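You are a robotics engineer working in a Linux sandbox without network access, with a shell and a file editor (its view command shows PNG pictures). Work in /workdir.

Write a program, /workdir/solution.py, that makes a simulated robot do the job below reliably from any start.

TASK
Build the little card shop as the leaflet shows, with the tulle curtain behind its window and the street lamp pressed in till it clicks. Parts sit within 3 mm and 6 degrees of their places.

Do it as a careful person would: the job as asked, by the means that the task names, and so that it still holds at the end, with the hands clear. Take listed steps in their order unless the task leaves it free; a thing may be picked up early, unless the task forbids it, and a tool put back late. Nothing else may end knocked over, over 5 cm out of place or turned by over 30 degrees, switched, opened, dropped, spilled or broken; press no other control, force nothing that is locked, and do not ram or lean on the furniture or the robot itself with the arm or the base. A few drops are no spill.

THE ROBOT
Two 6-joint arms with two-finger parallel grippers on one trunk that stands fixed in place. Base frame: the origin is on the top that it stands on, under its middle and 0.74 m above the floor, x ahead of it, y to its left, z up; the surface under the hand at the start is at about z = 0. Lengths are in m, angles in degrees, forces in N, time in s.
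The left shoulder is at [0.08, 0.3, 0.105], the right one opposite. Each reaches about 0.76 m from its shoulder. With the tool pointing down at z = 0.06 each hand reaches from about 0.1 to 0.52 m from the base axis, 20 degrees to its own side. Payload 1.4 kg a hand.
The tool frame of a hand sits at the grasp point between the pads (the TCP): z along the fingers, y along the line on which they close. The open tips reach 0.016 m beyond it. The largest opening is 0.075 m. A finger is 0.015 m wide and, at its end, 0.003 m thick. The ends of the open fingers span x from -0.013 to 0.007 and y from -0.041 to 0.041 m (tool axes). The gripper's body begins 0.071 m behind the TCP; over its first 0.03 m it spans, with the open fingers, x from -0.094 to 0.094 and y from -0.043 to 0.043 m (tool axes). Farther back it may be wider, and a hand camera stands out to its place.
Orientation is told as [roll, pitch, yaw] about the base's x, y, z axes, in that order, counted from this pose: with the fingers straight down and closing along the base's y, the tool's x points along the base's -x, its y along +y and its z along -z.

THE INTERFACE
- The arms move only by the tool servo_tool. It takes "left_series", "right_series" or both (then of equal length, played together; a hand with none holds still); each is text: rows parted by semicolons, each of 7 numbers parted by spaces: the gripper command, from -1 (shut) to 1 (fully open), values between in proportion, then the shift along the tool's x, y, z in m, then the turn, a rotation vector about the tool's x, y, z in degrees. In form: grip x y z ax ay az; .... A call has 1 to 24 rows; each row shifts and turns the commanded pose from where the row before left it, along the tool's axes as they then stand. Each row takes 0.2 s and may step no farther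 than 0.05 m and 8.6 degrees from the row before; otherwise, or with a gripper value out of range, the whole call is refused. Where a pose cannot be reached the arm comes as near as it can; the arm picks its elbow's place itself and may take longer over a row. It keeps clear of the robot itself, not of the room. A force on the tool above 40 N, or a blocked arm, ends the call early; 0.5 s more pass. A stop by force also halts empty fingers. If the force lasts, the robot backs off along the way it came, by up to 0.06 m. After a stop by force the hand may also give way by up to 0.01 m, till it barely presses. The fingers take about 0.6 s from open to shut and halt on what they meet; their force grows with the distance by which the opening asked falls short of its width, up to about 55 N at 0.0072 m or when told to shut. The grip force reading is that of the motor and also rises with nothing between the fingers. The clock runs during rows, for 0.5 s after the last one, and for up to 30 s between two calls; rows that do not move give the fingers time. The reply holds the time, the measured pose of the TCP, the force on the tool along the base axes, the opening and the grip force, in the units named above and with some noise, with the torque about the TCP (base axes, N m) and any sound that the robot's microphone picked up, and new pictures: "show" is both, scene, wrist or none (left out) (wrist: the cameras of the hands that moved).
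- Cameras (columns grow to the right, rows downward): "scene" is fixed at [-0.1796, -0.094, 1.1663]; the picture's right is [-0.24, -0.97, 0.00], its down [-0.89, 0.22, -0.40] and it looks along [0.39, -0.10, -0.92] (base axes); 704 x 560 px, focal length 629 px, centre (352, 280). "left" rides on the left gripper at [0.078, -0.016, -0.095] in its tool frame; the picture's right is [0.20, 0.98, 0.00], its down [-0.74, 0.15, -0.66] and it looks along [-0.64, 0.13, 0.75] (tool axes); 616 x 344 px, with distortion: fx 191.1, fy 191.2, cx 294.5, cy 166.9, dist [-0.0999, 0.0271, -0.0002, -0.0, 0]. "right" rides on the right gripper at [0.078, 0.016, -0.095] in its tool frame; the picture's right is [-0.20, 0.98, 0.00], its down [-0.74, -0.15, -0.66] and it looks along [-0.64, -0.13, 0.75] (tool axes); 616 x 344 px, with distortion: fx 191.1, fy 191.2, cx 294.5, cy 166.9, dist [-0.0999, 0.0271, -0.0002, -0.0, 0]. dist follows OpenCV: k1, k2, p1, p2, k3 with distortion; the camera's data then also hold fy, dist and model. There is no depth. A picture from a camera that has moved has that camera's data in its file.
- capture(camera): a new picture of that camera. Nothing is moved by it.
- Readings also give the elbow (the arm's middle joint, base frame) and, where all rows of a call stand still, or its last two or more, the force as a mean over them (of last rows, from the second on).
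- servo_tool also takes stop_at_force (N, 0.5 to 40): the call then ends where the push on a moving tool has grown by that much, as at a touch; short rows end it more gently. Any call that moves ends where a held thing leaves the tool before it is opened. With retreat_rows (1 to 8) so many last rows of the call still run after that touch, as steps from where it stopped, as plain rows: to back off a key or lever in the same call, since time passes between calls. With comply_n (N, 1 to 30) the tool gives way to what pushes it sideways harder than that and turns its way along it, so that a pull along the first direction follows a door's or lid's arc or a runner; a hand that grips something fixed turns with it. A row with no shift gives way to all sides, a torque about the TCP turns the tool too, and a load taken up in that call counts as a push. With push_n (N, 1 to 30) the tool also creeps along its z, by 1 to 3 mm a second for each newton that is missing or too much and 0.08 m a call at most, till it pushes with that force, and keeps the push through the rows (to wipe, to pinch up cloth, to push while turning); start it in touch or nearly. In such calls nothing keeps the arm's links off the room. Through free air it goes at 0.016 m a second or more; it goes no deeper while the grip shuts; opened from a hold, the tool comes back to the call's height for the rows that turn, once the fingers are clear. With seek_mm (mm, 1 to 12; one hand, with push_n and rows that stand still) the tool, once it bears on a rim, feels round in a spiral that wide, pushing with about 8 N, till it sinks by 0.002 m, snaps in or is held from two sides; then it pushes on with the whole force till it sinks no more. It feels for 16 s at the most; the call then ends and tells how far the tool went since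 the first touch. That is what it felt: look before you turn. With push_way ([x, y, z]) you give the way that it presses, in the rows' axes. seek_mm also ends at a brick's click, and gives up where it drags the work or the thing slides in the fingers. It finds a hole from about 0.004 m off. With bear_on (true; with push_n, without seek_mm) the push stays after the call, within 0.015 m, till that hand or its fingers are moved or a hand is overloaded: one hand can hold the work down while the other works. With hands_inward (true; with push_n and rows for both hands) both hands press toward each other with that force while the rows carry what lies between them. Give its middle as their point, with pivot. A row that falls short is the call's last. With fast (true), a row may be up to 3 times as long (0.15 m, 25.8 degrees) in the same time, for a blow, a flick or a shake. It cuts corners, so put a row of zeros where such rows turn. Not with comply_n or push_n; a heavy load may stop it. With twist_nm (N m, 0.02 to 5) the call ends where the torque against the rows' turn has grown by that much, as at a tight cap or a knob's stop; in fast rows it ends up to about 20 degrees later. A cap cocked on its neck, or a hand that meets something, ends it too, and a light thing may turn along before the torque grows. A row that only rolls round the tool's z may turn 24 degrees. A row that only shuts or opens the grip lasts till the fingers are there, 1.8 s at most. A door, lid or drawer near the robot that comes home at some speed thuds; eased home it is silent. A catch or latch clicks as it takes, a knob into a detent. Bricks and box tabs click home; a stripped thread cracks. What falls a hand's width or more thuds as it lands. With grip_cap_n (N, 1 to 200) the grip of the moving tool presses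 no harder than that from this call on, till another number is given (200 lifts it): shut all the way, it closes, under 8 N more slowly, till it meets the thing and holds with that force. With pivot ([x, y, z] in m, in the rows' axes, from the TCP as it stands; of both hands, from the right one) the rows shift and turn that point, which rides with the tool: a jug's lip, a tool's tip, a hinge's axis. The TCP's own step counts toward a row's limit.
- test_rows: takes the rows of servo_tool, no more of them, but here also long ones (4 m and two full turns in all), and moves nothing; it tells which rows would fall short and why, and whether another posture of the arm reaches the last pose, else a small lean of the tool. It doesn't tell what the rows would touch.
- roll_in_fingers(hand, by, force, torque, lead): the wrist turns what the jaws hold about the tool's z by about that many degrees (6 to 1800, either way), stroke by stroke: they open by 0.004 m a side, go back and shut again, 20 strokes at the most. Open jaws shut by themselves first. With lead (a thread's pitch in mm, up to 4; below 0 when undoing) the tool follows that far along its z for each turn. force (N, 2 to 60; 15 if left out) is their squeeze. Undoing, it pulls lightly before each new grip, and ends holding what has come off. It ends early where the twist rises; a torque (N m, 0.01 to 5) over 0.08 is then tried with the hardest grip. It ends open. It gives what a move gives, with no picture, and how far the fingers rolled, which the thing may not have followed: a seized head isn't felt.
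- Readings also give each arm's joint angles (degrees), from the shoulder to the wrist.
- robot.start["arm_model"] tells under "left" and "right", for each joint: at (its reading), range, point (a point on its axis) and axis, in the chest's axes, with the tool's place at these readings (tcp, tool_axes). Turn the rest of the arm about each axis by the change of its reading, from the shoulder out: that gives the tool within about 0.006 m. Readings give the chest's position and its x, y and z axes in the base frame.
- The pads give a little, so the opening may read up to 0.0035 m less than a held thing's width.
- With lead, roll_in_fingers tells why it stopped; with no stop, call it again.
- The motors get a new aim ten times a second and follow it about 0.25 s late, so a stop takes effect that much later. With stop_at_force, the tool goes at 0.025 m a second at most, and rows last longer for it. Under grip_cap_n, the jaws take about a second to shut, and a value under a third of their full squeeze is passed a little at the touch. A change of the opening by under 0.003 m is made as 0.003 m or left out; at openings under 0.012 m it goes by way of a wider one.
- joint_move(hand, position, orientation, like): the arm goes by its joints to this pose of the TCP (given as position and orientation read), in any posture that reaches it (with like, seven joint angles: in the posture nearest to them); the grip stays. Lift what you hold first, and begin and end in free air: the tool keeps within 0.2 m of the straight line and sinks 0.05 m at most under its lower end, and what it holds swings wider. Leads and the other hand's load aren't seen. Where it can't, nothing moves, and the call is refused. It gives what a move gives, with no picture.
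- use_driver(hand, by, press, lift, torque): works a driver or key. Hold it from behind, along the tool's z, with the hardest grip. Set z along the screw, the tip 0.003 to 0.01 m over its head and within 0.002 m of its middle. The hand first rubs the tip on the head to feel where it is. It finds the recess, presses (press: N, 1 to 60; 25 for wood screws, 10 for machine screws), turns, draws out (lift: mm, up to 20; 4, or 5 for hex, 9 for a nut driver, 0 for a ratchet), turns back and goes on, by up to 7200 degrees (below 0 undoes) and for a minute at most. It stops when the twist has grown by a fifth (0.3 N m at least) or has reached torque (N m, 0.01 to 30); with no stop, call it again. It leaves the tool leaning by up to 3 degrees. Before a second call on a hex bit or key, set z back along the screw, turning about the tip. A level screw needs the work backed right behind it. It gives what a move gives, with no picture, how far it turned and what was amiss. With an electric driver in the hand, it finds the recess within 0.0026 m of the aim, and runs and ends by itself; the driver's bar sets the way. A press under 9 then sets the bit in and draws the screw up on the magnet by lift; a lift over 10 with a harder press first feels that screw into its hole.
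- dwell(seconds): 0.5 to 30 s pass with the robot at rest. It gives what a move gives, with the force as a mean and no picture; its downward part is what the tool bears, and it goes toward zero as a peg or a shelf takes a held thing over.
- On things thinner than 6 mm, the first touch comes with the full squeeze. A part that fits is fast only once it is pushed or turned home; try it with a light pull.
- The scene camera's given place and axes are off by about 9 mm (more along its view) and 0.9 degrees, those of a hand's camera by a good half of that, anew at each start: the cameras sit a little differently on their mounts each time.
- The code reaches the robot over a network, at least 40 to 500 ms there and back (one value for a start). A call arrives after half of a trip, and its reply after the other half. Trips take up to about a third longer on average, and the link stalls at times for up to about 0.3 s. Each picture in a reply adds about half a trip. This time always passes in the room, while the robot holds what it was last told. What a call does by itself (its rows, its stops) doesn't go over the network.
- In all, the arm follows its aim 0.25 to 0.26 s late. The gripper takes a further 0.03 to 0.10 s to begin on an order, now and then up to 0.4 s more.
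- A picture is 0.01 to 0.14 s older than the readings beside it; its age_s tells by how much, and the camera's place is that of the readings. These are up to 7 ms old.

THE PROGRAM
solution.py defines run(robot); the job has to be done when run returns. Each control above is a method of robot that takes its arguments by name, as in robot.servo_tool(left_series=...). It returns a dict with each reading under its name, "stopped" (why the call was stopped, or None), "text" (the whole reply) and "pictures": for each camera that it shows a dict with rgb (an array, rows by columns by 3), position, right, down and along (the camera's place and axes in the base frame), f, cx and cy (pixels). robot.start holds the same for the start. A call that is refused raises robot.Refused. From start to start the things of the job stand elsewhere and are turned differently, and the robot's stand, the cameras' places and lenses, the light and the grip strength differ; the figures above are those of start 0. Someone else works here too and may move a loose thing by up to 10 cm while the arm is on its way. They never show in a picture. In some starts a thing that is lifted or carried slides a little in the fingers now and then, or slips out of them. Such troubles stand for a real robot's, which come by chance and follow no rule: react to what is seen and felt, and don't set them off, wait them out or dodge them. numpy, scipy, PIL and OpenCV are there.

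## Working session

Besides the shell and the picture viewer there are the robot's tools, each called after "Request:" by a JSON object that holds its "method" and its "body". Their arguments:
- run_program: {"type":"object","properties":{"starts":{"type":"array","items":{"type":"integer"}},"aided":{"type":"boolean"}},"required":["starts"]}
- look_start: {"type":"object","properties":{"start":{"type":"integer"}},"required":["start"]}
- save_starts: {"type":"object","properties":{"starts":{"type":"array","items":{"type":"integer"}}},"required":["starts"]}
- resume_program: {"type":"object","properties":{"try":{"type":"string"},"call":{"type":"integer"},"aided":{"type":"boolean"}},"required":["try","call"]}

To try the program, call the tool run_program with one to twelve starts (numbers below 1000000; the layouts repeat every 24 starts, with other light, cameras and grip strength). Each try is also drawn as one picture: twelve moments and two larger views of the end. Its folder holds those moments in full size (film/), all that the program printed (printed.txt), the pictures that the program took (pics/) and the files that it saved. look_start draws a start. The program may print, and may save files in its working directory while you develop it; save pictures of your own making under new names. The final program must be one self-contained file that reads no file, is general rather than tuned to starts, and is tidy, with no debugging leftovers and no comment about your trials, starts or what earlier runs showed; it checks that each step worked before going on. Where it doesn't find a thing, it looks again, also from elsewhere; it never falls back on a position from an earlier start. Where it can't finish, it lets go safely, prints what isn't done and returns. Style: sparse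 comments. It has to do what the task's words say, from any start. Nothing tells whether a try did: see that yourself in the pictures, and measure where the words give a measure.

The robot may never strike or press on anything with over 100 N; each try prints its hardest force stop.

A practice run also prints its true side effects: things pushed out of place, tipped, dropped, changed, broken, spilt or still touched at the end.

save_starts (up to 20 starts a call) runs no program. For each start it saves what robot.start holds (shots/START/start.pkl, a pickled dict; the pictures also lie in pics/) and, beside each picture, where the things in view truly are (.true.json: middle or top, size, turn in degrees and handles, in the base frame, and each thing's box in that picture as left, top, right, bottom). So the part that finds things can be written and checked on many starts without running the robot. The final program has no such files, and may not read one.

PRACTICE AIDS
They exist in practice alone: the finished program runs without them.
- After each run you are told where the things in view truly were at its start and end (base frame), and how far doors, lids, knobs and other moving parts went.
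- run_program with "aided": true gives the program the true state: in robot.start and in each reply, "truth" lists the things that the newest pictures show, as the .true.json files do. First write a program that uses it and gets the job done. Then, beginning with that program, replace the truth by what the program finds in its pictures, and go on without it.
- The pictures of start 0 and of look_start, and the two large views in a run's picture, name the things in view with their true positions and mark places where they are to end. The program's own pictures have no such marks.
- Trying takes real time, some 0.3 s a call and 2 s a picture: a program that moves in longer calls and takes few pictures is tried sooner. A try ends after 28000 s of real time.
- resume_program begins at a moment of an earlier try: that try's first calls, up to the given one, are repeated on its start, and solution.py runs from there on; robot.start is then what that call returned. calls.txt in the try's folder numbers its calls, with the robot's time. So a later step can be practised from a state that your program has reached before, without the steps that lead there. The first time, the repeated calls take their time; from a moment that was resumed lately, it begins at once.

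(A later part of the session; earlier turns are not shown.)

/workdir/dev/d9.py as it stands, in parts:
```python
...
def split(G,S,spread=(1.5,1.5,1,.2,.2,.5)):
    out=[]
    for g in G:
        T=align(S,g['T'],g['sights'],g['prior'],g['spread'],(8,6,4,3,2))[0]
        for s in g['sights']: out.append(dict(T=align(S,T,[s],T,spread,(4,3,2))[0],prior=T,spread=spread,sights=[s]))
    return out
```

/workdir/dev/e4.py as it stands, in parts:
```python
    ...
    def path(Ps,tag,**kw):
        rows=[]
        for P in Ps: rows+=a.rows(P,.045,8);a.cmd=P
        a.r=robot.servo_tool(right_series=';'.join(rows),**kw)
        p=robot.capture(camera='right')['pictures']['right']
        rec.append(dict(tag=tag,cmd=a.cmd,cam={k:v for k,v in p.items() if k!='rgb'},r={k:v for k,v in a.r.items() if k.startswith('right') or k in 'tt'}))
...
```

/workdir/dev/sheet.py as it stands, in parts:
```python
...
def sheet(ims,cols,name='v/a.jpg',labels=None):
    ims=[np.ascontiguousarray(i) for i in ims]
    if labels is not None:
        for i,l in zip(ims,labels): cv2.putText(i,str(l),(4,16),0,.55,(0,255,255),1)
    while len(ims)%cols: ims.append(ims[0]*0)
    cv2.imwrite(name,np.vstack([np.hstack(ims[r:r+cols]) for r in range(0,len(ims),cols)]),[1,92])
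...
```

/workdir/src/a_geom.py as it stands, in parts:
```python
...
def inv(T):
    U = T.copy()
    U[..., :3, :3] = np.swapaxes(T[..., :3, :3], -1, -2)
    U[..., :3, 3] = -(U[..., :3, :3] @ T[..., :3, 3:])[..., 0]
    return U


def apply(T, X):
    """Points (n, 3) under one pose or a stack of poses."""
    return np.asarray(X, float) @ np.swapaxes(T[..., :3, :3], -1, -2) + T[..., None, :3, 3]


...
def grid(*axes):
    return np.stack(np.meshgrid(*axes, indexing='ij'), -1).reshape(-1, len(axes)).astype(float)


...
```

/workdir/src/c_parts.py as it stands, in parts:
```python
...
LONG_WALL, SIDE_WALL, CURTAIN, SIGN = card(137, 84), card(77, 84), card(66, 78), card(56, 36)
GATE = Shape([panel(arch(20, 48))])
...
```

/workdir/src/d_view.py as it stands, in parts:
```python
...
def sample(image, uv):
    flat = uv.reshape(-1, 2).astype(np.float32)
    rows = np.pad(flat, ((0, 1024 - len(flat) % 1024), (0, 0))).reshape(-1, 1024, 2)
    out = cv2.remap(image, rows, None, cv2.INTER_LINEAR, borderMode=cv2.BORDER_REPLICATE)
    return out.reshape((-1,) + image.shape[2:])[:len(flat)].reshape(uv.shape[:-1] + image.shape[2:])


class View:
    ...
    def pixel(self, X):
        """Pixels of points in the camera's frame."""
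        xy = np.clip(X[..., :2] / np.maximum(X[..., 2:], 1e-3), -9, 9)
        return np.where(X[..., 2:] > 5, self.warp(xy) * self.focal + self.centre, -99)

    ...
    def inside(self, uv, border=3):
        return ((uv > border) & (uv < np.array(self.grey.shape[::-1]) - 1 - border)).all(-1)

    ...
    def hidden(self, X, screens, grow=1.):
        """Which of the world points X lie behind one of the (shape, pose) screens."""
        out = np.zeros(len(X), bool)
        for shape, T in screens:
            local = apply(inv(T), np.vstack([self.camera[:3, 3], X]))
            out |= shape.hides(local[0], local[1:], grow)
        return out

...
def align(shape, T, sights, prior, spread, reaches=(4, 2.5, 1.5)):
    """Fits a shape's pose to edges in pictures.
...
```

```bash
cd /workdir && cat dev/lib.py dev/d9.py dev/x1.py dev/sheet.py; ls runs; ls start0/pics; ls v | head -80
```

```text
import sys,pickle,glob,time
sys.path.insert(0,'/workdir/dev')
for _f in sorted(glob.glob('/workdir/src/[a-y]_*.py')): exec(compile(open(_f).read(),_f,'exec'))
np.set_printoptions(precision=2,suppress=True,linewidth=190)
from sheet import sheet
def zoom(v,uv,S=5,pad=15,size=None,pts=(),gam=.75,flip=True):
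    lo=np.floor(uv.min(0)-pad).astype(int);hi=np.ceil(uv.max(0)+pad).astype(int)
    if size: c=(lo+hi)/2;S=min(size[0]/(hi[0]-lo[0]),size[1]/(hi[1]-lo[1]));lo=c-np.array(size)/S/2;wh=size
    else: wh=tuple(((hi-lo)*S).astype(int))
    A=np.array([[S,0,-lo[0]*S],[0,S,-lo[1]*S]],float)
    if flip: A=-A;A[:,2]+=np.array(wh)-1
    im=cv2.warpAffine((255*(v.rgb[...,::-1]/255)**gam).astype(np.uint8),A,tuple(int(x) for x in wh),flags=cv2.INTER_CUBIC)
    for P,col in pts:
        for p in P@A[:,:2].T+A[:,2]: cv2.circle(im,tuple((p*16).astype(int).tolist()),12,col,-1,cv2.LINE_AA,4)
    return im
def param_fit(build,x,sig,groups,reaches=(4,2.5,2,1.5,1.5),h=.05):
    """build(x)->Shape ; groups: list of dict(T,prior,spread,sights). joint fit of shape params and poses"""
    x=np.array(x,float)+np.random.default_rng(0).uniform(.002,.01,len(x));x0=x.copy();n=len(x);N=n+6*len(groups);sig=np.array(sig,float)
    for reach in reaches:
        S=build(x);JJ=[];OO=[]
        dP=[]
        for i in range(n):
            # same sampling for the nudged shape
            S2=build(x+1e-5*np.eye(n)[i]);dP.append((S2.points-S.points)/1e-5 if S2.points.shape==S.points.shape else (S.points-build(x-1e-5*np.eye(n)[i]).points)/1e-5)
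        dP=np.array(dP);tree=cKDTree(S.points)
        for g,G in enumerate(groups):
            for view,car,scr in G['sights']:
                T=car@G['T'];p,al=view.outline(S,T,scr)
                if not len(p): continue
                uv,nr,ln=view.project_edges(T,p,al);off,c=view.find_edges(uv,nr,reach);k=tree.query(p)[1];A=inv(view.camera)@T
                J=np.zeros((len(p),N));J[:,:n]=((view.pixel(apply(A,p+h*dP[:,k]))-uv)*nr).sum(-1).T/h
                J[:,n+6*g:n+6*g+6]=((view.pixel(apply(A@frame(h*np.eye(6)),p))-uv)*nr).sum(-1).T/h
                JJ.append(J);OO.append(np.c_[off,c*ln,ln])
        J=np.vstack(JJ);off,w0,ln=np.vstack(OO).T
        s=np.concatenate([sig]+[G['spread'] for G in groups]);d=np.concatenate([x-x0]+[vector(inv(G['prior'])@G['T']) for G in groups]);st=np.zeros(N)
        for sc in np.array([1,.6,.4,.3,.3])*reach:
            w=w0/(1+((off-J@st)/sc)**2)**2;H=J.T*w@J+np.diag(1/s**2);st=np.linalg.solve(H,J.T*w@off-d/s**2)
        x=x+st[:n]
        for g,G in enumerate(groups): G['T']=G['T']@frame(st[n+6*g:n+6*g+6])
    print('support %.2f'%((w0*(np.abs(off-J@st)<.7)).sum()/ln.sum()),'x',x,'\n   sd',np.sqrt(np.diag(np.linalg.inv(H)))[:n])
    return x
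def overlay(view,S,T,scr=(),size=(380,380),pad=8,every=1):
    p,al=view.outline(S,T,scr);uv=view.pixel(apply(inv(view.camera)@T,p))
    if not len(uv): return np.zeros(size[::-1]+(3,),np.uint8)
    return zoom(view,uv,size=size,pad=pad,pts=[(uv[::every],(0,255,0))])
from lib import *
M=pickle.load(open('/workdir/v/CAL9.pkl','rb'));DATA={}
for run in M:
    L=pickle.load(open(f'/workdir/runs/{run}/log.pkl','rb'));m=Kinematics(M[run]);V=[View(p,p['gap']*1000,m) for p in L];tr={}
    for p,v in zip(L,V):
        v.tag=p['tag']
        for t in p['truth'] or []:
            T=shift(t['centre'][0]*1000,t['centre'][1]*1000,t['foot_top_z'][0]*1000)@turn('z',t['yaw']);l=tr.setdefault(t['name'],[])
            if not any(np.linalg.norm(T-U)<9 for U in l): l.append(T)
    b=[v.camera@read_floor(v,[v.fingers])[0] for v in V[:12] if read_floor(v,[v.fingers])];P=b[0]@frame(np.mean(vector(inv(b[0])@np.array(b)),0))
    a=np.angle(complex(*(P[:2,3]-BASE[:2]))/complex(*(tr['shop plinth'][0][:2,3]-BASE[:2])),deg=True);A=shift(*BASE)@turn('z',a)@shift(*-BASE);A=shift(*(P-A@tr['shop plinth'][0])[:2,3])@A
    tr={k:[A@T for T in l] for k,l in tr.items()};tr['shop plinth']=[P];DATA[run]=(V,tr,A)
    print(run,'j1',round(a,2),vector(inv(P)@A@inv(A)@P)[:0],vector(shift(*-BASE)@A@shift(*BASE))[:2])
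def groups(name,S,dmax,n=6,spread=(4,4,3,.3,.3,3)):
    G=[]
    for run,(V,tr,A) in DATA.items():
      for T in tr.get(name,[]):
        c=[]
        for v in V:
            scr=[v.fingers]+([(PLINTH,tr['shop plinth'][0])] if name!='shop plinth' else []);d=np.linalg.norm(v.camera[:3,3]-T[:3,3])
            if d<dmax and len(v.outline(S,T,scr)[0])>.8*len(v.outline(S,T)[0]) and v.inside(v.pixel(apply(inv(v.camera)@T,S.corners))).mean()>.7: c.append((d,len(c),(v,np.eye(4),scr)))
        if len(c)>1: G.append(dict(T=T,prior=T,spread=spread,sights=[s for _,_,s in sorted(c)[:n]],run=run))
    return G
def show(G,S,n=8,name='v/a.jpg',size=(380,380),cols=4):
    c=sorted([(np.linalg.norm(s[0].camera[:3,3]-g['T'][:3,3])+40*j,i,j) for i,g in enumerate(G) for j,s in enumerate(g['sights'])])[:n]
    return [overlay(G[i]['sights'][j][0],S,G[i]['T'],G[i]['sights'][j][2],size=size) for _,i,j in c]
def split(G,S,spread=(1.5,1.5,1,.2,.2,.5)):
    out=[]
    for g in G:
        T=align(S,g['T'],g['sights'],g['prior'],g['spread'],(8,6,4,3,2))[0]
        for s in g['sights']: out.append(dict(T=align(S,T,[s],T,spread,(4,3,2))[0],prior=T,spread=spread,sights=[s]))
    return out


def run(robot):
    import pickle
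    arm=Arm(robot);rng=np.random.default_rng(1);log=[]
    tr={t['name']:t for t in robot.start['truth']}
    def look(tag):
        r=robot.capture(camera='right');p=dict(r['pictures']['right']);p.update(tag=tag,gap=arm.gap/1000,truth=r.get('truth'),q=arm.reading,aim=arm.aim,cam='right');log.append(p)
        v=View(p,arm.gap);arm.calibration.place(v);return v
    sp=Space([],75)
    arm.go(sp.column(arm.pose,150));arm.set_aim()
    t=tr['shop plinth'];P=shift(t['centre'][0]*1000,t['centre'][1]*1000)@turn('z',t['yaw'])
    sp=Space([(PLINTH,P)],75)
    def cands(target,ds,n=20000,zmin=125):
        R=turn('z',rng.uniform(-180,180,n))@turn('x',rng.uniform(-40,40,n))@turn('y',rng.uniform(-40,40,n))@DOWN@MOUNT
        R[:,:3,3]=0;ray=unit(np.c_[rng.uniform(-.7,.7,n),rng.uniform(-.5,-.2,n),np.ones(n)]);d=(R[:,:3,:3]@ray[...,None])[...,0]
        R[:,:3,3]=target-d*rng.uniform(*ds,n)[:,None];T=R@inv(MOUNT);q=inverse(T)
        ok=(joint_room(q)>3)&(sp.height(T)>zmin)&(d[:,2]<-.6)&(np.hypot(T[:,0,3]-60,T[:,1,3]+300)>150)&(q[:,0]<50)
        q=q[ok][:600];return q[sp.clearance(q)>25]
    Q=cands(apply(P,[[0,25,16]])[0],(170,300));pick=[0];W=np.array([1.5,1,1,1,1,.5])
    for i in range(39): pick.append(np.min(np.linalg.norm((Q[:,None]-Q[pick])*W,axis=2),1).argmax())
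    Q=list(Q[pick]);print(np.std(Q,0));k=0
    while Q:
        q=Q.pop(np.abs((np.array(Q)-arm.q)).max(1).argmin());k+=1
        arm.grip=[1,-1,0,-.7][k%4]
        try: arm.go(sp.route(arm.q,q,125));arm.send([arm.aim]*2)
        except (Trouble,robot.Refused) as e: print(e);continue
        if np.abs(arm.q-q).max()>1: print('off',q,arm.q-q)
        look('rand')
    arm.grip=1
    for name in ['little dress form','little street lamp','little rose pot','little shop counter','brick chimney','lattice roof','slotted panel stand','shop front wall','arched gate']:
        if name not in tr: continue
        Q=cands(np.array(tr[name]['centre'])*1000,(130,210) if name[:3] not in('lat','slo') else (170,260),60000,120)
        if len(Q)<4: print('no',name);continue
        C=(forward(Q)@MOUNT)[:,:3,3];pick=[C[:,2].argmin()]
        for i in range(2): pick.append(np.min(np.linalg.norm((C[:,None]-C[pick])[...,:2],axis=2),1).argmax())
        for q in Q[pick]:
            try: arm.go(sp.route(arm.q,q,120))
            except (Trouble,robot.Refused) as e: print(e);continue
            look(name)
    pickle.dump(log,open('log.pkl','wb'))
import cv2,numpy as np,pickle,sys
def sheet(ims,cols,name='v/a.jpg',labels=None):
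    ims=[np.ascontiguousarray(i) for i in ims]
    if labels is not None:
        for i,l in zip(ims,labels): cv2.putText(i,str(l),(4,16),0,.55,(0,255,255),1)
    while len(ims)%cols: ims.append(ims[0]*0)
    cv2.imwrite(name,np.vstack([np.hstack(ims[r:r+cols]) for r in range(0,len(ims),cols)]),[1,92])
if __name__=='__main__':
    L=pickle.load(open(sys.argv[1],'rb'));idx=eval(sys.argv[2]);cols=int(sys.argv[3])
    idx=[i for i in idx if i<len(L)]
    sheet([L[i]['rgb'][::-1,::-1,::-1] for i in idx],cols,sys.argv[4] if len(sys.argv)>4 else 'v/a.jpg',[f"{i} {L[i]['tag']}" for i in idx])
003_start8
004_start2
005_start2
006_start19
006_start2
006_start7
007_start7
007_start9
008_start7
009_start12
009_start2
009_start7
009_start9
000_left.json
000_left.png
000_right.json
000_right.png
000_scene.json
000_scene.png
006_start19.pkl
006_start2.pkl
006_start7.pkl
CAL.pkl
CAL9.pkl
D.pkl
T6.pkl
T6b.pkl
V.pkl
VV.pkl
VW.pkl
a.jpg
b.jpg
s0.png
scenes0.jpg
scenes1.jpg
scenes2.jpg
scenes3.jpg
```

View /workdir/start0/pics/000_scene.png

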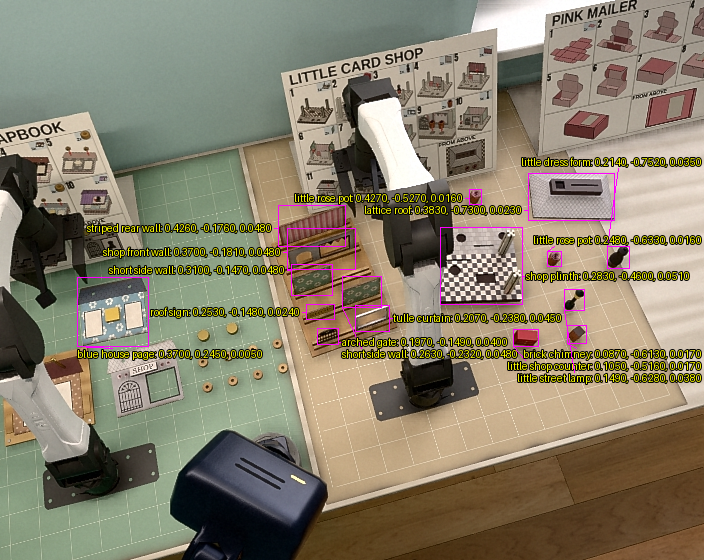

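```bash
cd /workdir && python dev/sheet.py runs/009_start7/log.pkl "[0,5,41,44,50,53,56,59,62]" 3 v/a.jpg && python - <<'E'
import json,glob
for s in range(24):
    t=json.load(open(f'shots/{s}/pics/000_scene.true.json'))
    t=t if isinstance(t,list) else t.get('things',t)
    d={}
    for x in t:
        d.setdefault(x['name'],[]).append((round(x['centre'][0]*1000),round(x['centre'][1]*1000),round(x['yaw'])))
    if s==0: print(list(d))
    print(s,' '.join(f"{k.split()[-1][:5]}{d.get(k,'-')}".replace(' ','') for k in ['shop plinth','lattice roof','shop front wall','little shop counter','brick chimney','little dress form','little street lamp','little rose pot']))
E
```

```text
['shop plinth', 'striped rear wall', 'short side wall', 'shop front wall', 'tulle curtain', 'arched gate', 'little dress form', 'little shop counter', 'little rose pot', 'lattice roof', 'roof sign', 'brick chimney', 'little street lamp', 'blue house page']
0 plint[(283,-460,77)] roof[(383,-730,74)] wall[(370,-181,-84)] count[(105,-516,70)] chimn[(87,-613,20)] form[(214,-752,-139)] lamp[(149,-628,76)] pot[(427,-527,-77),(248,-633,-7)]
1 plint[(328,-378,-7)] roof[(307,-584,-94)] wall[(379,-175,-90)] count[(104,-511,31)] chimn[(372,-759,-132)] form[(85,-629,-158)] lamp[(235,-758,58)] pot[(164,-466,-161),(152,-688,151)]
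2 plint[(256,-348,-97)] roof[(381,-652,-106)] wall[(382,-128,-90)] count[(402,-458,118)] chimn[(233,-552,106)] form- lamp[(277,-646,87)] pot[(440,-370,174),(73,-577,152)]
3 plint[(200,-493,176)] roof[(401,-835,90)] wall[(379,-275,-90)] count[(321,-671,-24)] chimn[(96,-761,21)] form[(224,-716,14)] lamp[(302,-727,119)] pot[(424,-438,-68),(432,-492,-14)]
4 plint[(337,-335,175)] roof[(374,-565,82)] wall[(354,-133,-95)] count[(260,-564,-137)] chimn[(195,-534,122)] form[(95,-414,62)] lamp[(194,-576,107)] pot[(145,-435,-12),(57,-574,-46)]
5 plint[(273,-293,-85)] roof[(374,-571,-94)] wall[(385,-75,-92)] count[(36,-523,68)] chimn[(444,-319,-46)] form[(436,-237,81)] lamp[(271,-547,110)] pot[(155,-595,168),(155,-358,-4)]
6 plint[(285,-320,-90)] roof[(382,-674,83)] wall[(358,-74,-86)] count[(154,-274,148)] chimn[(136,-518,112)] form[(417,-288,30)] lamp[(246,-641,111)] pot[(344,-517,39),(286,-510,-66)]
7 plint[(277,-409,-91)] roof[(365,-708,-90)] wall[(385,-200,-90)] count[(142,-502,-58)] chimn[(58,-530,61)] form[(254,-595,125)] lamp[(219,-680,113)] pot[(352,-561,-112),(399,-486,-54)]
8 plint[(331,-431,-6)] roof[(381,-678,-81)] wall[(379,-175,-90)] count[(56,-584,4)] chimn[(242,-647,78)] form[(99,-497,-52)] lamp[(158,-689,80)] pot[(355,-295,-101),(188,-522,76)]
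9 plint[(214,-430,85)] roof[(377,-656,96)] wall[(367,-199,-83)] count[(253,-611,20)] chimn[(106,-619,105)] form[(432,-353,96)] lamp[(237,-720,117)] pot[(388,-504,126),(193,-672,-58)]
10 plint[(335,-303,-83)] roof[(384,-570,-81)] wall[(348,-83,-90)] count[(229,-509,165)] chimn[(205,-397,-136)] form[(134,-412,-51)] lamp[(277,-634,67)] pot[(108,-644,75),(172,-462,-80)]
11 plint[(132,-477,-176)] roof[(388,-728,-176)] wall[(370,-213,-100)] count[(377,-600,103)] chimn[(313,-429,-14)] form[(324,-545,112)] lamp[(206,-692,98)] pot[(399,-400,-37),(69,-646,105)]
12 plint[(334,-369,99)] roof[(404,-667,83)] wall[(302,-105,-79)] count[(160,-627,163)] chimn[(463,-427,-75)] form[(355,-542,-26)] lamp[(242,-620,92)] pot[(434,-155,-84),(166,-528,-15)]
13 plint[(293,-381,180)] roof[(356,-628,92)] wall[(304,-121,-86)] count[(158,-549,-147)] chimn[(99,-483,58)] form[(202,-498,89)] lamp[(221,-658,72)] pot[(439,-253,-157),(104,-547,-58)]
14 plint[(300,-352,84)] roof[(401,-570,-101)] wall[(374,-104,-101)] count[(149,-429,40)] chimn- form[(457,-283,-130)] lamp[(180,-514,90)] pot[(446,-353,-65),(220,-555,-166)]
15 plint[(282,-385,8)] roof[(405,-597,-83)] wall[(351,-185,-89)] count[(377,-722,162)] chimn[(5,-734,-146)] form[(43,-624,74)] lamp[(270,-686,112)] pot[(70,-480,-83),(303,-560,-71)]
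16 plint[(332,-299,-14)] roof[(394,-521,-85)] wall[(366,-87,-95)] count[(161,-373,-172)] chimn[(37,-470,79)] form[(101,-535,69)] lamp[(372,-637,81)] pot[(217,-511,149),(39,-577,21)]
17 plint[(279,-433,-88)] roof[(401,-667,-101)] wall[(377,-193,-90)] count[(177,-658,44)] chimn[(167,-595,-125)] form[(115,-422,-75)] lamp[(238,-680,68)] pot[(438,-411,-67),(249,-582,-36)]
18 plint[(285,-320,-90)] roof[(371,-538,-103)] wall[(351,-89,-90)] count[(134,-439,119)] chimn[(200,-638,-88)] form[(415,-226,-60)] lamp[(204,-559,82)] pot[(102,-519,14),(394,-332,5)]
19 plint[(258,-393,-95)] roof[(378,-708,-112)] wall[(381,-179,-90)] count[(80,-637,1)] chimn[(398,-527,-108)] form[(351,-535,-87)] lamp[(248,-757,56)] pot[(75,-446,72),(220,-594,44)]
20 plint[(258,-311,70)] roof[(386,-553,-101)] wall[(379,-75,-90)] count[(143,-487,-103)] chimn[(110,-573,64)] form[(205,-467,144)] lamp[(245,-536,80)] pot[(428,-275,162),(265,-654,-98)]
21 plint[(324,-297,-29)] roof[(391,-582,-106)] wall[(379,-75,-90)] count[(190,-549,100)] chimn[(243,-496,43)] form[(130,-427,17)] lamp[(181,-496,113)] pot[(138,-532,-159),(188,-624,58)]
22 plint[(349,-503,-67)] roof[(361,-741,-92)] wall[(387,-269,-91)] count[(14,-796,36)] chimn[(244,-685,101)] form[(173,-736,47)] lamp[(146,-829,77)] pot[(107,-539,146),(316,-863,-178)]
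23 plint[(155,-528,-172)] roof[(380,-658,-65)] wall[(332,-269,-87)] count[(199,-827,60)] chimn[(213,-750,-115)] form[(53,-827,86)] lamp[(260,-851,119)] pot[(363,-438,54),(87,-754,-105)]
```

View /workdir/v/a.jpg

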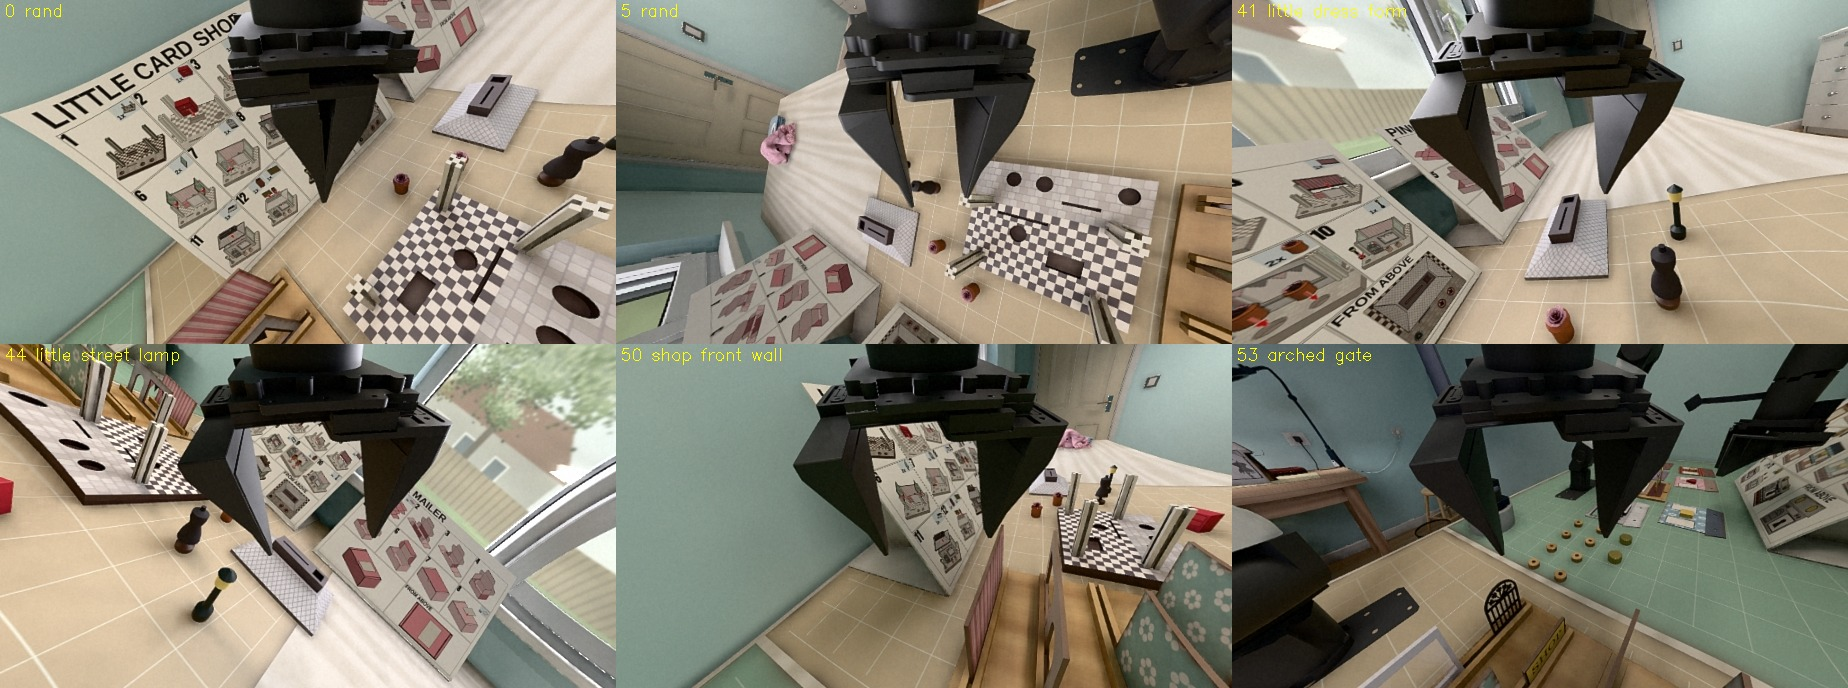

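```bash
cd /workdir && cat > /tmp/m1.py <<'E'
import sys;sys.path.insert(0,'/workdir/dev')
from d9 import *
ims=[];lab=[]
for name,S,w in [('shop front wall',LONG_WALL,137),('striped rear wall',LONG_WALL,137),('tulle curtain',CURTAIN,66),('arched gate',GATE,40)]:
  c=[]
  for run,(V,tr,A) in DATA.items():
    for T in tr.get(name,[]):
      for i,v in enumerate(V):
        e=(inv(T)@v.camera)[:3,3]-[0,0,50];d=np.linalg.norm(e);P=apply(T,S.points)
        vis=(v.inside(v.pixel(apply(inv(v.camera),P)))&~v.hidden(P,[v.fingers])).mean()
        c.append((vis**3*abs(e[1])/d**3,run,i,T,v,e[1]))
  c.sort(key=lambda x:-x[0])
  back=[x for x in c if x[5]>0][:1]
  for _,run,i,T,v,e in (c[:4]+back if name[:4]=='shop' else c[:1]+back):
    T=align(S,T,[(v,np.eye(4),[v.fingers])],T,(3,2,1,2,.3,2),(6,4,3,2))[0]
    g=grid(np.arange(95,-5,-.25),[np.sign(e)*1.5],np.arange(-75,75,.25))[:,::-1]
    im=sample(v.rgb,v.pixel(apply(inv(v.camera)@T,g))).reshape(400,600,3);im=(255*(im/255)**.7).astype(np.uint8)[...,::-1].copy()
    for x in range(-70,71,10): cv2.line(im,(300+4*x,392),(300+4*x,400),(0,255,0));cv2.line(im,(300+4*x,0),(300+4*x,8),(0,255,0))
    for z in range(0,91,10): cv2.line(im,(0,380-4*z),(8,380-4*z),(0,255,0))
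    ims.append(im);lab.append(f'{name} {run} {i} {e:.0f}')
sheet(ims,3,'v/a.jpg',lab)
E
python /tmp/m1.py
```

```text
009_start7 j1 0.39 [] [ 5.19 -2.56]
009_start2 j1 -2.15 [] [-9.43  2.69]
009_start12 j1 -1.36 [] [ 9.98 -2.77]
009_start9 j1 -1.41 [] [-3.38  3.  ]
```

View /workdir/v/a.jpg

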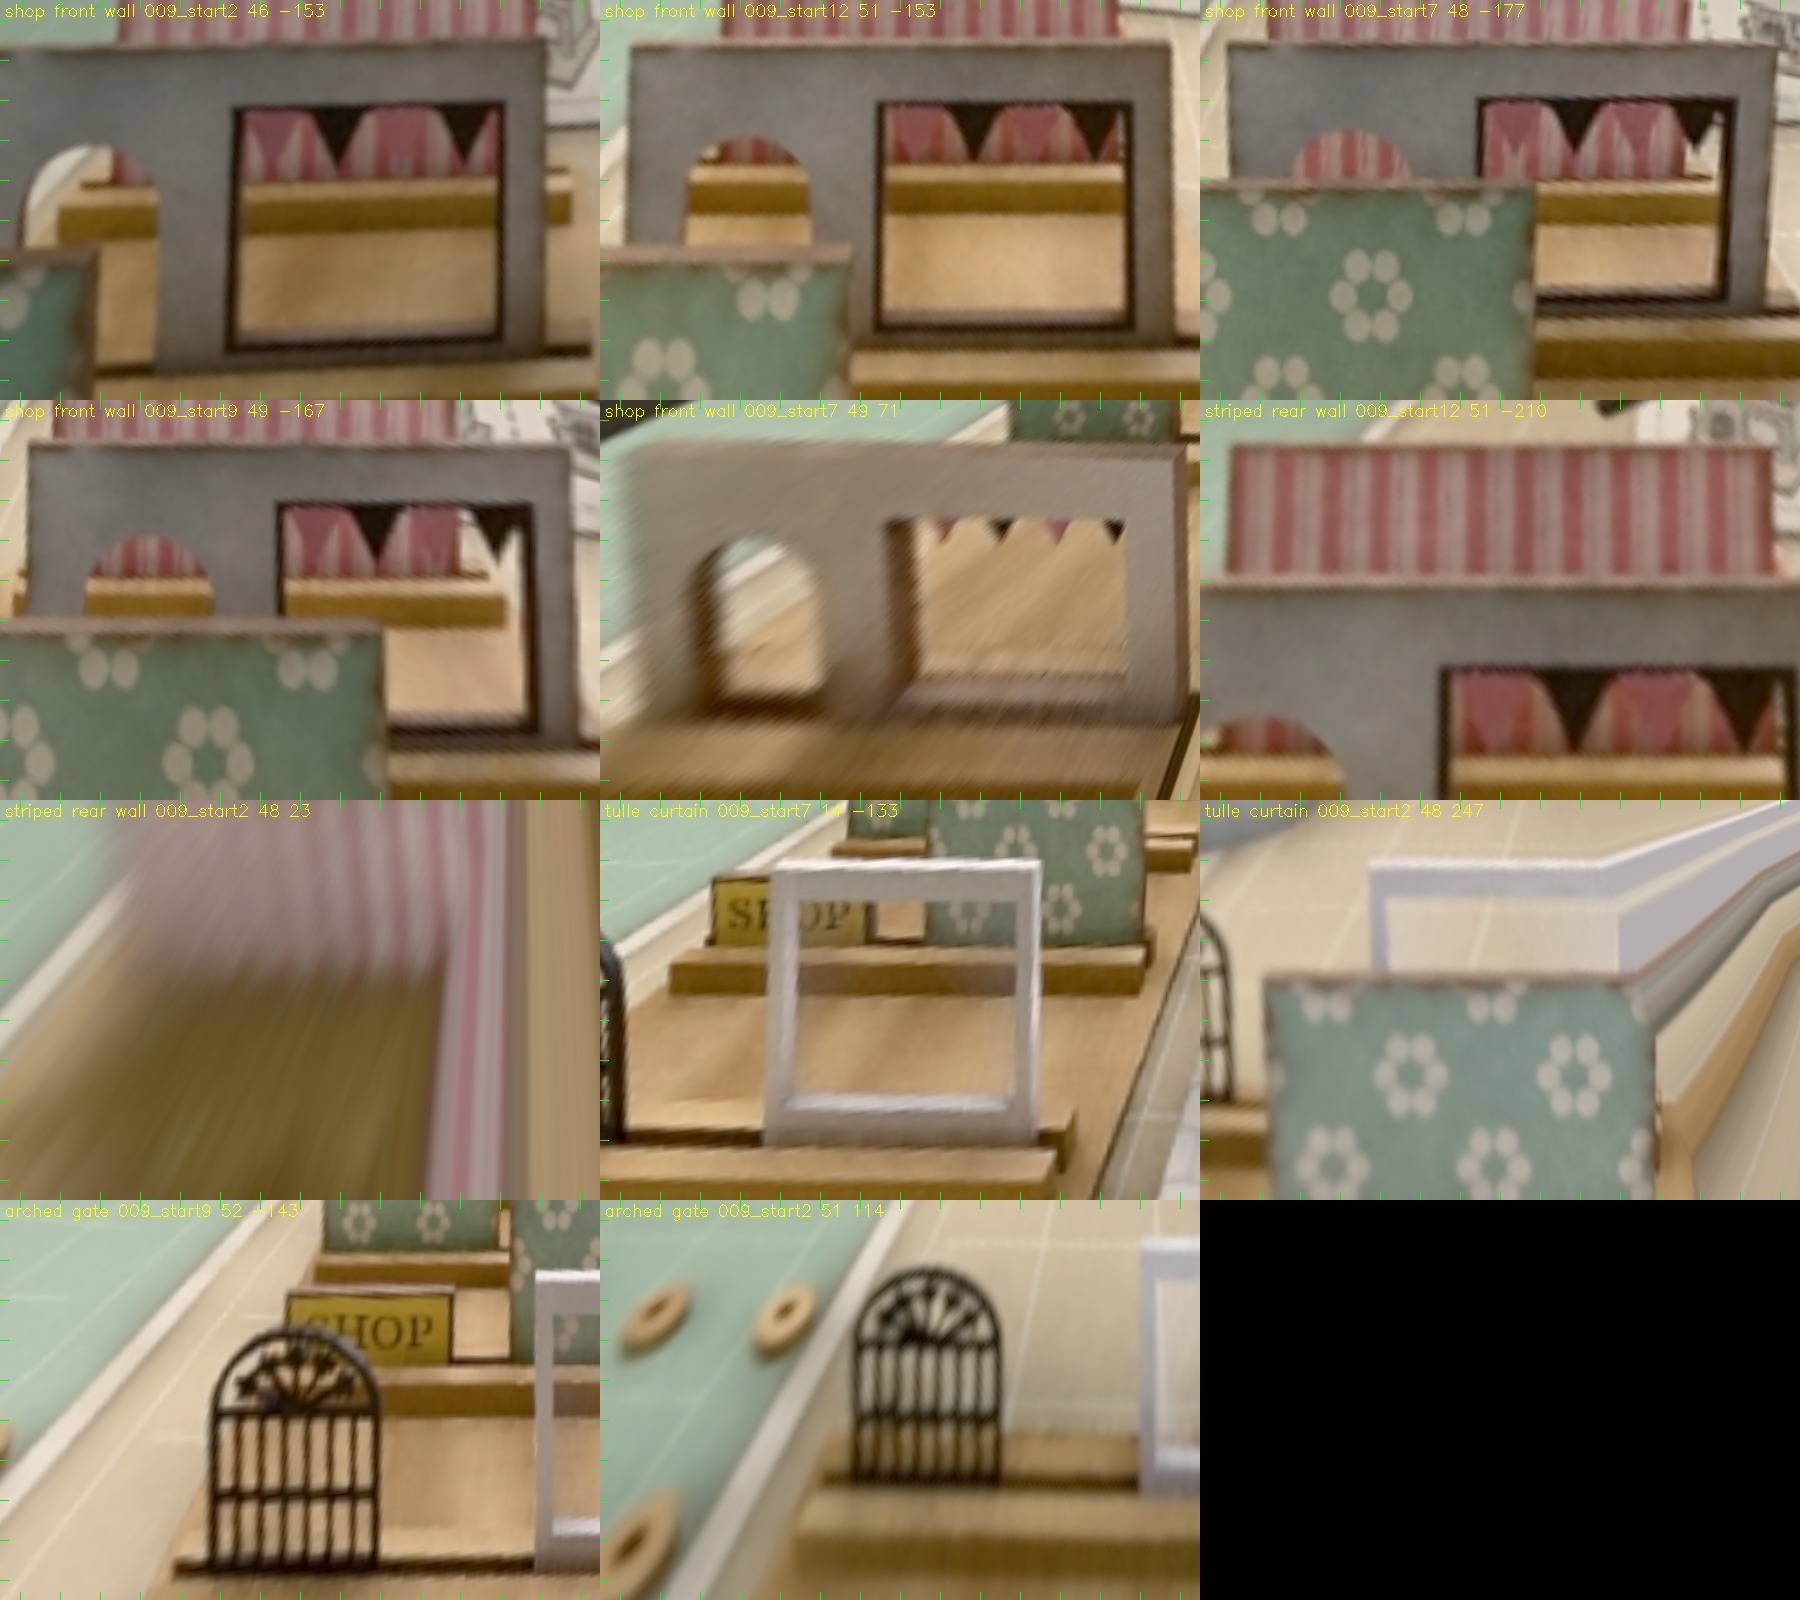

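```bash
cd /workdir && cat dev/e5.py | head -60; head -c 5000 runs/008_start7/printed.txt; python - <<'E'
import json
t=json.load(open('/workdir/shots/0/pics/000_scene.true.json'))
t=t if isinstance(t,list) else t.get('things',t)
for x in t: print({k:v for k,v in x.items() if k not in('box','centre')})
E
```

```text
def run(robot):
    a=Arm(robot);rng=np.random.default_rng(2)
    def jgo(T,tag=None):
        q,m=ik(T,joints(a.r))
        if m<0: print('unreachable',show(T),q);return False
        qa=ik(a.cmd,joints(a.r))[0];k=int(np.abs(q-qa).max()/6)+1;rows=[]
        for i in range(1,k+1):
            P=fk(qa+(q-qa)*i/k);rows+=a.rows(P,.04,8);a.cmd=P
        for i in range(0,len(rows),24): a.r=robot.servo_tool(right_series=';'.join(rows[i:i+24]))
        if a.r['stopped']: print(a.r['stopped'])
        if tag: a.pic(tag=tag)
        return True
    def at(x,y,z,pitch,yaw=0,roll=0,tag=None): return jgo(pose(Rz(yaw)@Ry(-pitch)@Rx(roll)@DOWN,[x,y,z]),tag)
    for g in [1,.6,.2,-.2,-.6,-1]:
        a.grip=g;a.go(a.cmd,still=4);a.pic(tag='grip')
    at(.36,-.38,.15,5)
    for x,y,z,p,yaw,roll in [(.31,-.41,.14,0,0,0),(.3,-.37,.14,-5,60,0),(.28,-.36,.15,0,80,10),(.33,-.4,.17,10,20,-15),(.33,-.43,.15,5,-30,15),(.28,-.46,.14,-5,-80,0),(.25,-.46,.14,-10,-120,0),(.3,-.43,.19,10,-50,0),(.27,-.41,.14,-10,-20,-10)]:
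        at(x,y,z,p,yaw,roll,'cal')
    a.grip=-1
    tr={t['name']:np.array(t['centre']) for t in robot.start['truth']}
    def near(name,az,el,d,side=1,tag=None):
        c=tr[name];u=Rz(az)@np.array([math.cos(math.radians(el)),0,-math.sin(math.radians(el))])
        R=Rz(az+side*28)@Ry(-(90-el-40+12))@DOWN;cam=c-u*d;T=pose(R,cam-R@[.078,.016,-.095])
        up=pose(R,[T[0,3],T[1,3],.14]);print(name,show(T))
        if T[2,3]<.026 or ik(T,joints(a.r))[1]<0 or ik(up,joints(a.r))[1]<0: print('skip');return
        jgo(up);a.go(T,step=.015);a.pic(tag=name);a.go(up)
    near('little shop counter',-120,25,.085,-1)
    near('little shop counter',-60,30,.085,1)
    near('brick chimney',-110,25,.085,-1)
    near('little street lamp',-100,15,.10,-1)
    near('little dress form',-100,15,.10,-1)
    near('little dress form',-60,20,.10,1)
    near('little rose pot',-20,25,.08,1)
    near('lattice roof',-60,30,.15,-1)
    near('lattice roof',-40,35,.14,-1)
    at(.3,-.5,.16,10,-30)
    at(.36,-.25,.16,10,30)
    at(.40,-.15,.15,10,100,0,'back')
    at(.33,-.10,.15,0,130,0,'back')
    at(.27,-.10,.15,0,140,0,'back')
    at(.30,-.10,.16,3,30)
    r=robot.joint_move(hand='left',position=[.3,.13,.17],orientation=[0,-35,-90]);print(r['text'])
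    for yaw,g in [(0,1),(0,-1),(90,1),(90,-1),(-60,-1)]:
        a.grip=g;at(.30,-.06,.16,0,yaw);a.go(a.cmd,still=4);a.pic('left','hand');a.pic('scene','hand')
    T=fk([30,15,76,89.5,90,30]);a.go(T);print(a.r['text'])
    print(robot.test_rows(right_series='1 0 0 -0.03 0 0 0;1 0.2 0 0 0 0 0;1 0 0 0 0 0 170'))
    a.save()
unreachable [ 280. -360.  150.   10.    0.   80.] [ -4.8399  -0.3962 100.1412  90.2152  89.1051 -84.9178]
little shop counter [  70.7 -485.    24.     0.   -37.  -148. ]
skip
little shop counter [ 195.5 -513.5   20.3    0.   -32.   -32. ]
skip
brick chimney [ -15.1 -525.7   24.    -0.   -37.  -138. ]
skip
little street lamp [ 147.6 -671.7   56.1    0.   -47.  -128. ]
little dress form [ 182.6 -586.7   53.1    0.   -47.  -128. ]
little dress form [ 301.6 -591.6   50.8    0.   -42.   -32. ]
little rose pot [ 451.4 -460.4   20.9   -0.   -37.     8. ]
skip
lattice roof [ 288.1 -712.5   58.8    0.   -32.   -88. ]
lattice roof [ 304.5 -744.7   54.1    0.   -27.   -68. ]
t: 78.9
left_position: [0.3013, 0.1316, 0.1704]
left_orientation: [-0.4, -34.8, -89.2]
left_ft_force: [2.7, 0.7, 1.8]
left_wrist_torque: [-0.02, 0.06, 0.01]
left_finger_gap: 0.0751
left_grip_force: 0.0
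left_joint angles: [24.5, -5.5, 0.0, 101.2, 68.1, 58.8, -60.3]
left_elbow: [0.0548, 0.302, 0.368]
right_position: [0.2981, -0.0995, 0.1605]
right_orientation: [0.3, -3.0, 30.5]
right_ft_force: [-0.7, -1.0, -0.7]
right_wrist_torque: [0.01, 0.01, 0.01]
right_finger_gap: 0.0
right_grip_force: 45.9
right_joint angles: [39.0, 16.2, 0.0, 77.5, 83.3, 90.1, 8.4]
right_elbow: [0.1331, -0.2409, 0.359]
chest position: [0.0001, -0.0001, 0.1052]
chest axes: [[1.0, 0.0, 0.0], [0.0, 1.0, 0.0], [0.0, 0.0, 1.0]]
unreachable [300. -60. 160.   0.   0.   0.] [40.2002 23.4978 68.0892 88.4131 90.     40.2002]
unreachable [300. -60. 160.   0.   0.   0.] [40.2002 23.4978 68.0892 88.4131 90.     40.2002]
unreachable [300. -60. 160.   0.   0.  90.] [ 49.7999  23.4976  68.0897  88.4128  90.     -40.2001]
unreachable [300. -60. 160.   0.   0.  90.] [ 49.7999  23.4976  68.0896  88.4128  90.     -40.2001]
t: 96.5
left_position: [0.3008, 0.1307, 0.1702]
left_orientation: [-0.3, -34.8, -89.4]
left_ft_force: [2.6, -0.7, 0.8]
left_wrist_torque: [0.04, 0.0, 0.05]
left_finger_gap: 0.0751
left_grip_force: 0.0
left_joint angles: [24.6, -5.5, 0.0, 101.2, 68.0, 58.8, -60.3]
left_elbow: [0.0548, 0.302, 0.368]
right_position: [0.302, -0.1175, 0.1686]
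right_orientation: [-0.2, 0.1, -13.4]
right_ft_force: [-0.7, 0.2, -1.0]
right_wrist_torque: [-0.02, -0.01, -0.02]
right_finger_gap: 0.0
right_grip_force: 45.6
right_joint angles: [31.2, 14.5, 0.0, 78.2, 87.5, 90.0, 44.7]
right_elbow: [0.1339, -0.255, 0.361]
right hand out of reach, approached as far as the arm can: row 8 (row 8: joint 4 at its end (1 is at the shoulder); short by 0.009 m and 7.0 degrees)
right joints allow a turn about the tool's z of: [70.0, -20.0]
chest position: [0.0001, -0.0001, 0.1052]
chest axes: [[1.0, 0.0, 0.0], [0.0, 1.0, 0.0], [0.0, 0.0, 1.0]]
{'stopped': None, 'text': 'right hand would fall short: row 1, 2, 3 (row 1: joint 4 at its end (1 is at the shoulder); short by 0.029 m and 0.0 degrees; no clear posture reaches the last pose from here; it does with the tool turned by [15.0, -1.0, 0.0] degrees about the base axes)', 'right hand would fall short': 'row 1, 2, 3 (row 1: joint 4 at its end (1 is at the shoulder); short by 0.029 m and 0.0 degrees; no clear posture reaches the last pose from here; it does with the tool turned by [15.0, -1.0, 0.0] degrees about the base axes)', 'truth': [{'name': 'shop plinth', 'centre': [0.275, -0.41, 0.051], 'size': [0.2, 0.16, 0.101], 'yaw': -92.0, 'tilt': 0, 'foot_top_z': [0.0, 0.101]}, {'name': 'striped rear wall', 'centre': [0.441, -0.2, 0.048], 'size': [0.137, 0.003, 0.084], 'yaw': -90.0, 'tilt': 2, 'foot_top_z': [0.006, 0.09]}, {'name': 'short side wall', 'centre': [0.273, -0.24, 0.048], 'size': [0.077, 0.003, 0.084], 'yaw': -90.0, 'tilt': 2, 'foot_top_z': [0.006, 0.09]}, {'name': 'short side wall', 'centre': [0.329, -0.16, 0.048], 'size': [0.077, 0.003, 0.084], 'yaw': -90.0, 'tilt': 2, 'foot_top_z': [0.006, 0.09]}, {'name': 'shop front wall', 'centre': [0.385, -0.2, 0.048], 'size': [0.137, 0.003, 0.084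], 'yaw': -90.0, 'tilt': 2, 'foot_top_z': [0.006, 0.09]}, {'name': 'tulle curtain', 'centre': [0.217, -0.24, 0.045], 'size': [0.066, 0.003, 0.078], 'yaw': -90.0, 'tilt': 2, 'foot_top_z': [0.006, 0.084]}, {'name': 'arched gate', 'centre': [0.215, -0.15, 0.04], 'size': [0.04, 0.003, 0.068], 'yaw': -90.0, 'tilt': 0, 'foot_top_z': [0.006, 0.074]}, {'name': 'little dress form', 'centre': [0.254, -0.595, 0.035], 'size': [0.026, 0.026, 0.07], 'yaw': 125.0, 'tilt': 0, 'foot_top_z': [0.0, 0.07]}, {'name': 'little shop counter', 'centre': [0.142, -0.502, 0.017], 'size': [0.038, 0.02, 0.034], 'yaw': -58.0, 'tilt': 0, 'foot_top_z': [0.0, 0.034]}, {'name': 'little rose pot', 'centre': [0.352, -0.561, 0.016], 'size': [0.023, 0.023, 0.032], 'yaw': -112.0, 'tilt': 0, 'foot_top_z': [0.0, 0.032]}, {'name': 'little rose pot', 'centre': [0.399, -0.486, 0.016], 'size': [0.023, 0.023, 0.032], 'yaw': -54.0, 'tilt': 0, 'foot_top_z': [0.0, 0.032]}, {'name': 'lattice roof', 'centre': [0.365, -0.708, 0.023], 'size': [0.17, 0.11, 0.046], 'yaw': -90.0, 'tilt': 0, 'foot_top_z': [0.0, 0.046]}, {'name': 'roof s{'name': 'shop plinth', 'size': [0.2, 0.16, 0.101], 'yaw': 77.0, 'tilt': 0, 'foot_top_z': [0.0, 0.101]}
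{'name': 'striped rear wall', 'size': [0.137, 0.003, 0.084], 'yaw': -84.0, 'tilt': 2, 'foot_top_z': [0.006, 0.09]}
{'name': 'short side wall', 'size': [0.077, 0.003, 0.084], 'yaw': -84.0, 'tilt': 2, 'foot_top_z': [0.006, 0.09]}
{'name': 'short side wall', 'size': [0.077, 0.003, 0.084], 'yaw': -84.0, 'tilt': 2, 'foot_top_z': [0.006, 0.09]}
{'name': 'shop front wall', 'size': [0.137, 0.003, 0.084], 'yaw': -84.0, 'tilt': 2, 'foot_top_z': [0.006, 0.09]}
{'name': 'tulle curtain', 'size': [0.066, 0.003, 0.078], 'yaw': -84.0, 'tilt': 2, 'foot_top_z': [0.006, 0.084]}
{'name': 'arched gate', 'size': [0.04, 0.003, 0.068], 'yaw': -84.0, 'tilt': 0, 'foot_top_z': [0.006, 0.074]}
{'name': 'little dress form', 'size': [0.026, 0.026, 0.07], 'yaw': -139.0, 'tilt': 0, 'foot_top_z': [0.0, 0.07]}
{'name': 'little shop counter', 'size': [0.038, 0.02, 0.034], 'yaw': 70.0, 'tilt': 0, 'foot_top_z': [0.0, 0.034]}
{'name': 'little rose pot', 'size': [0.023, 0.023, 0.032], 'yaw': -77.0, 'tilt': 0, 'foot_top_z': [0.0, 0.032]}
{'name': 'little rose pot', 'size': [0.023, 0.023, 0.032], 'yaw': -7.0, 'tilt': 0, 'foot_top_z': [0.0, 0.032]}
{'name': 'lattice roof', 'size': [0.17, 0.11, 0.046], 'yaw': 74.0, 'tilt': 0, 'foot_top_z': [0.0, 0.046]}
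{'name': 'roof sign', 'size': [0.056, 0.003, 0.036], 'yaw': -84.0, 'tilt': 0, 'foot_top_z': [0.006, 0.042]}
{'name': 'brick chimney', 'size': [0.018, 0.018, 0.034], 'yaw': 20.0, 'tilt': 0, 'foot_top_z': [0.0, 0.034]}
{'name': 'little street lamp', 'size': [0.018, 0.018, 0.076], 'yaw': 76.0, 'tilt': 0, 'foot_top_z': [0.0, 0.076]}
{'name': 'blue house page', 'size': [0.138, 0.122, 0.011], 'yaw': -92.0, 'tilt': 0, 'foot_top_z': [0.0, 0.011]}
```

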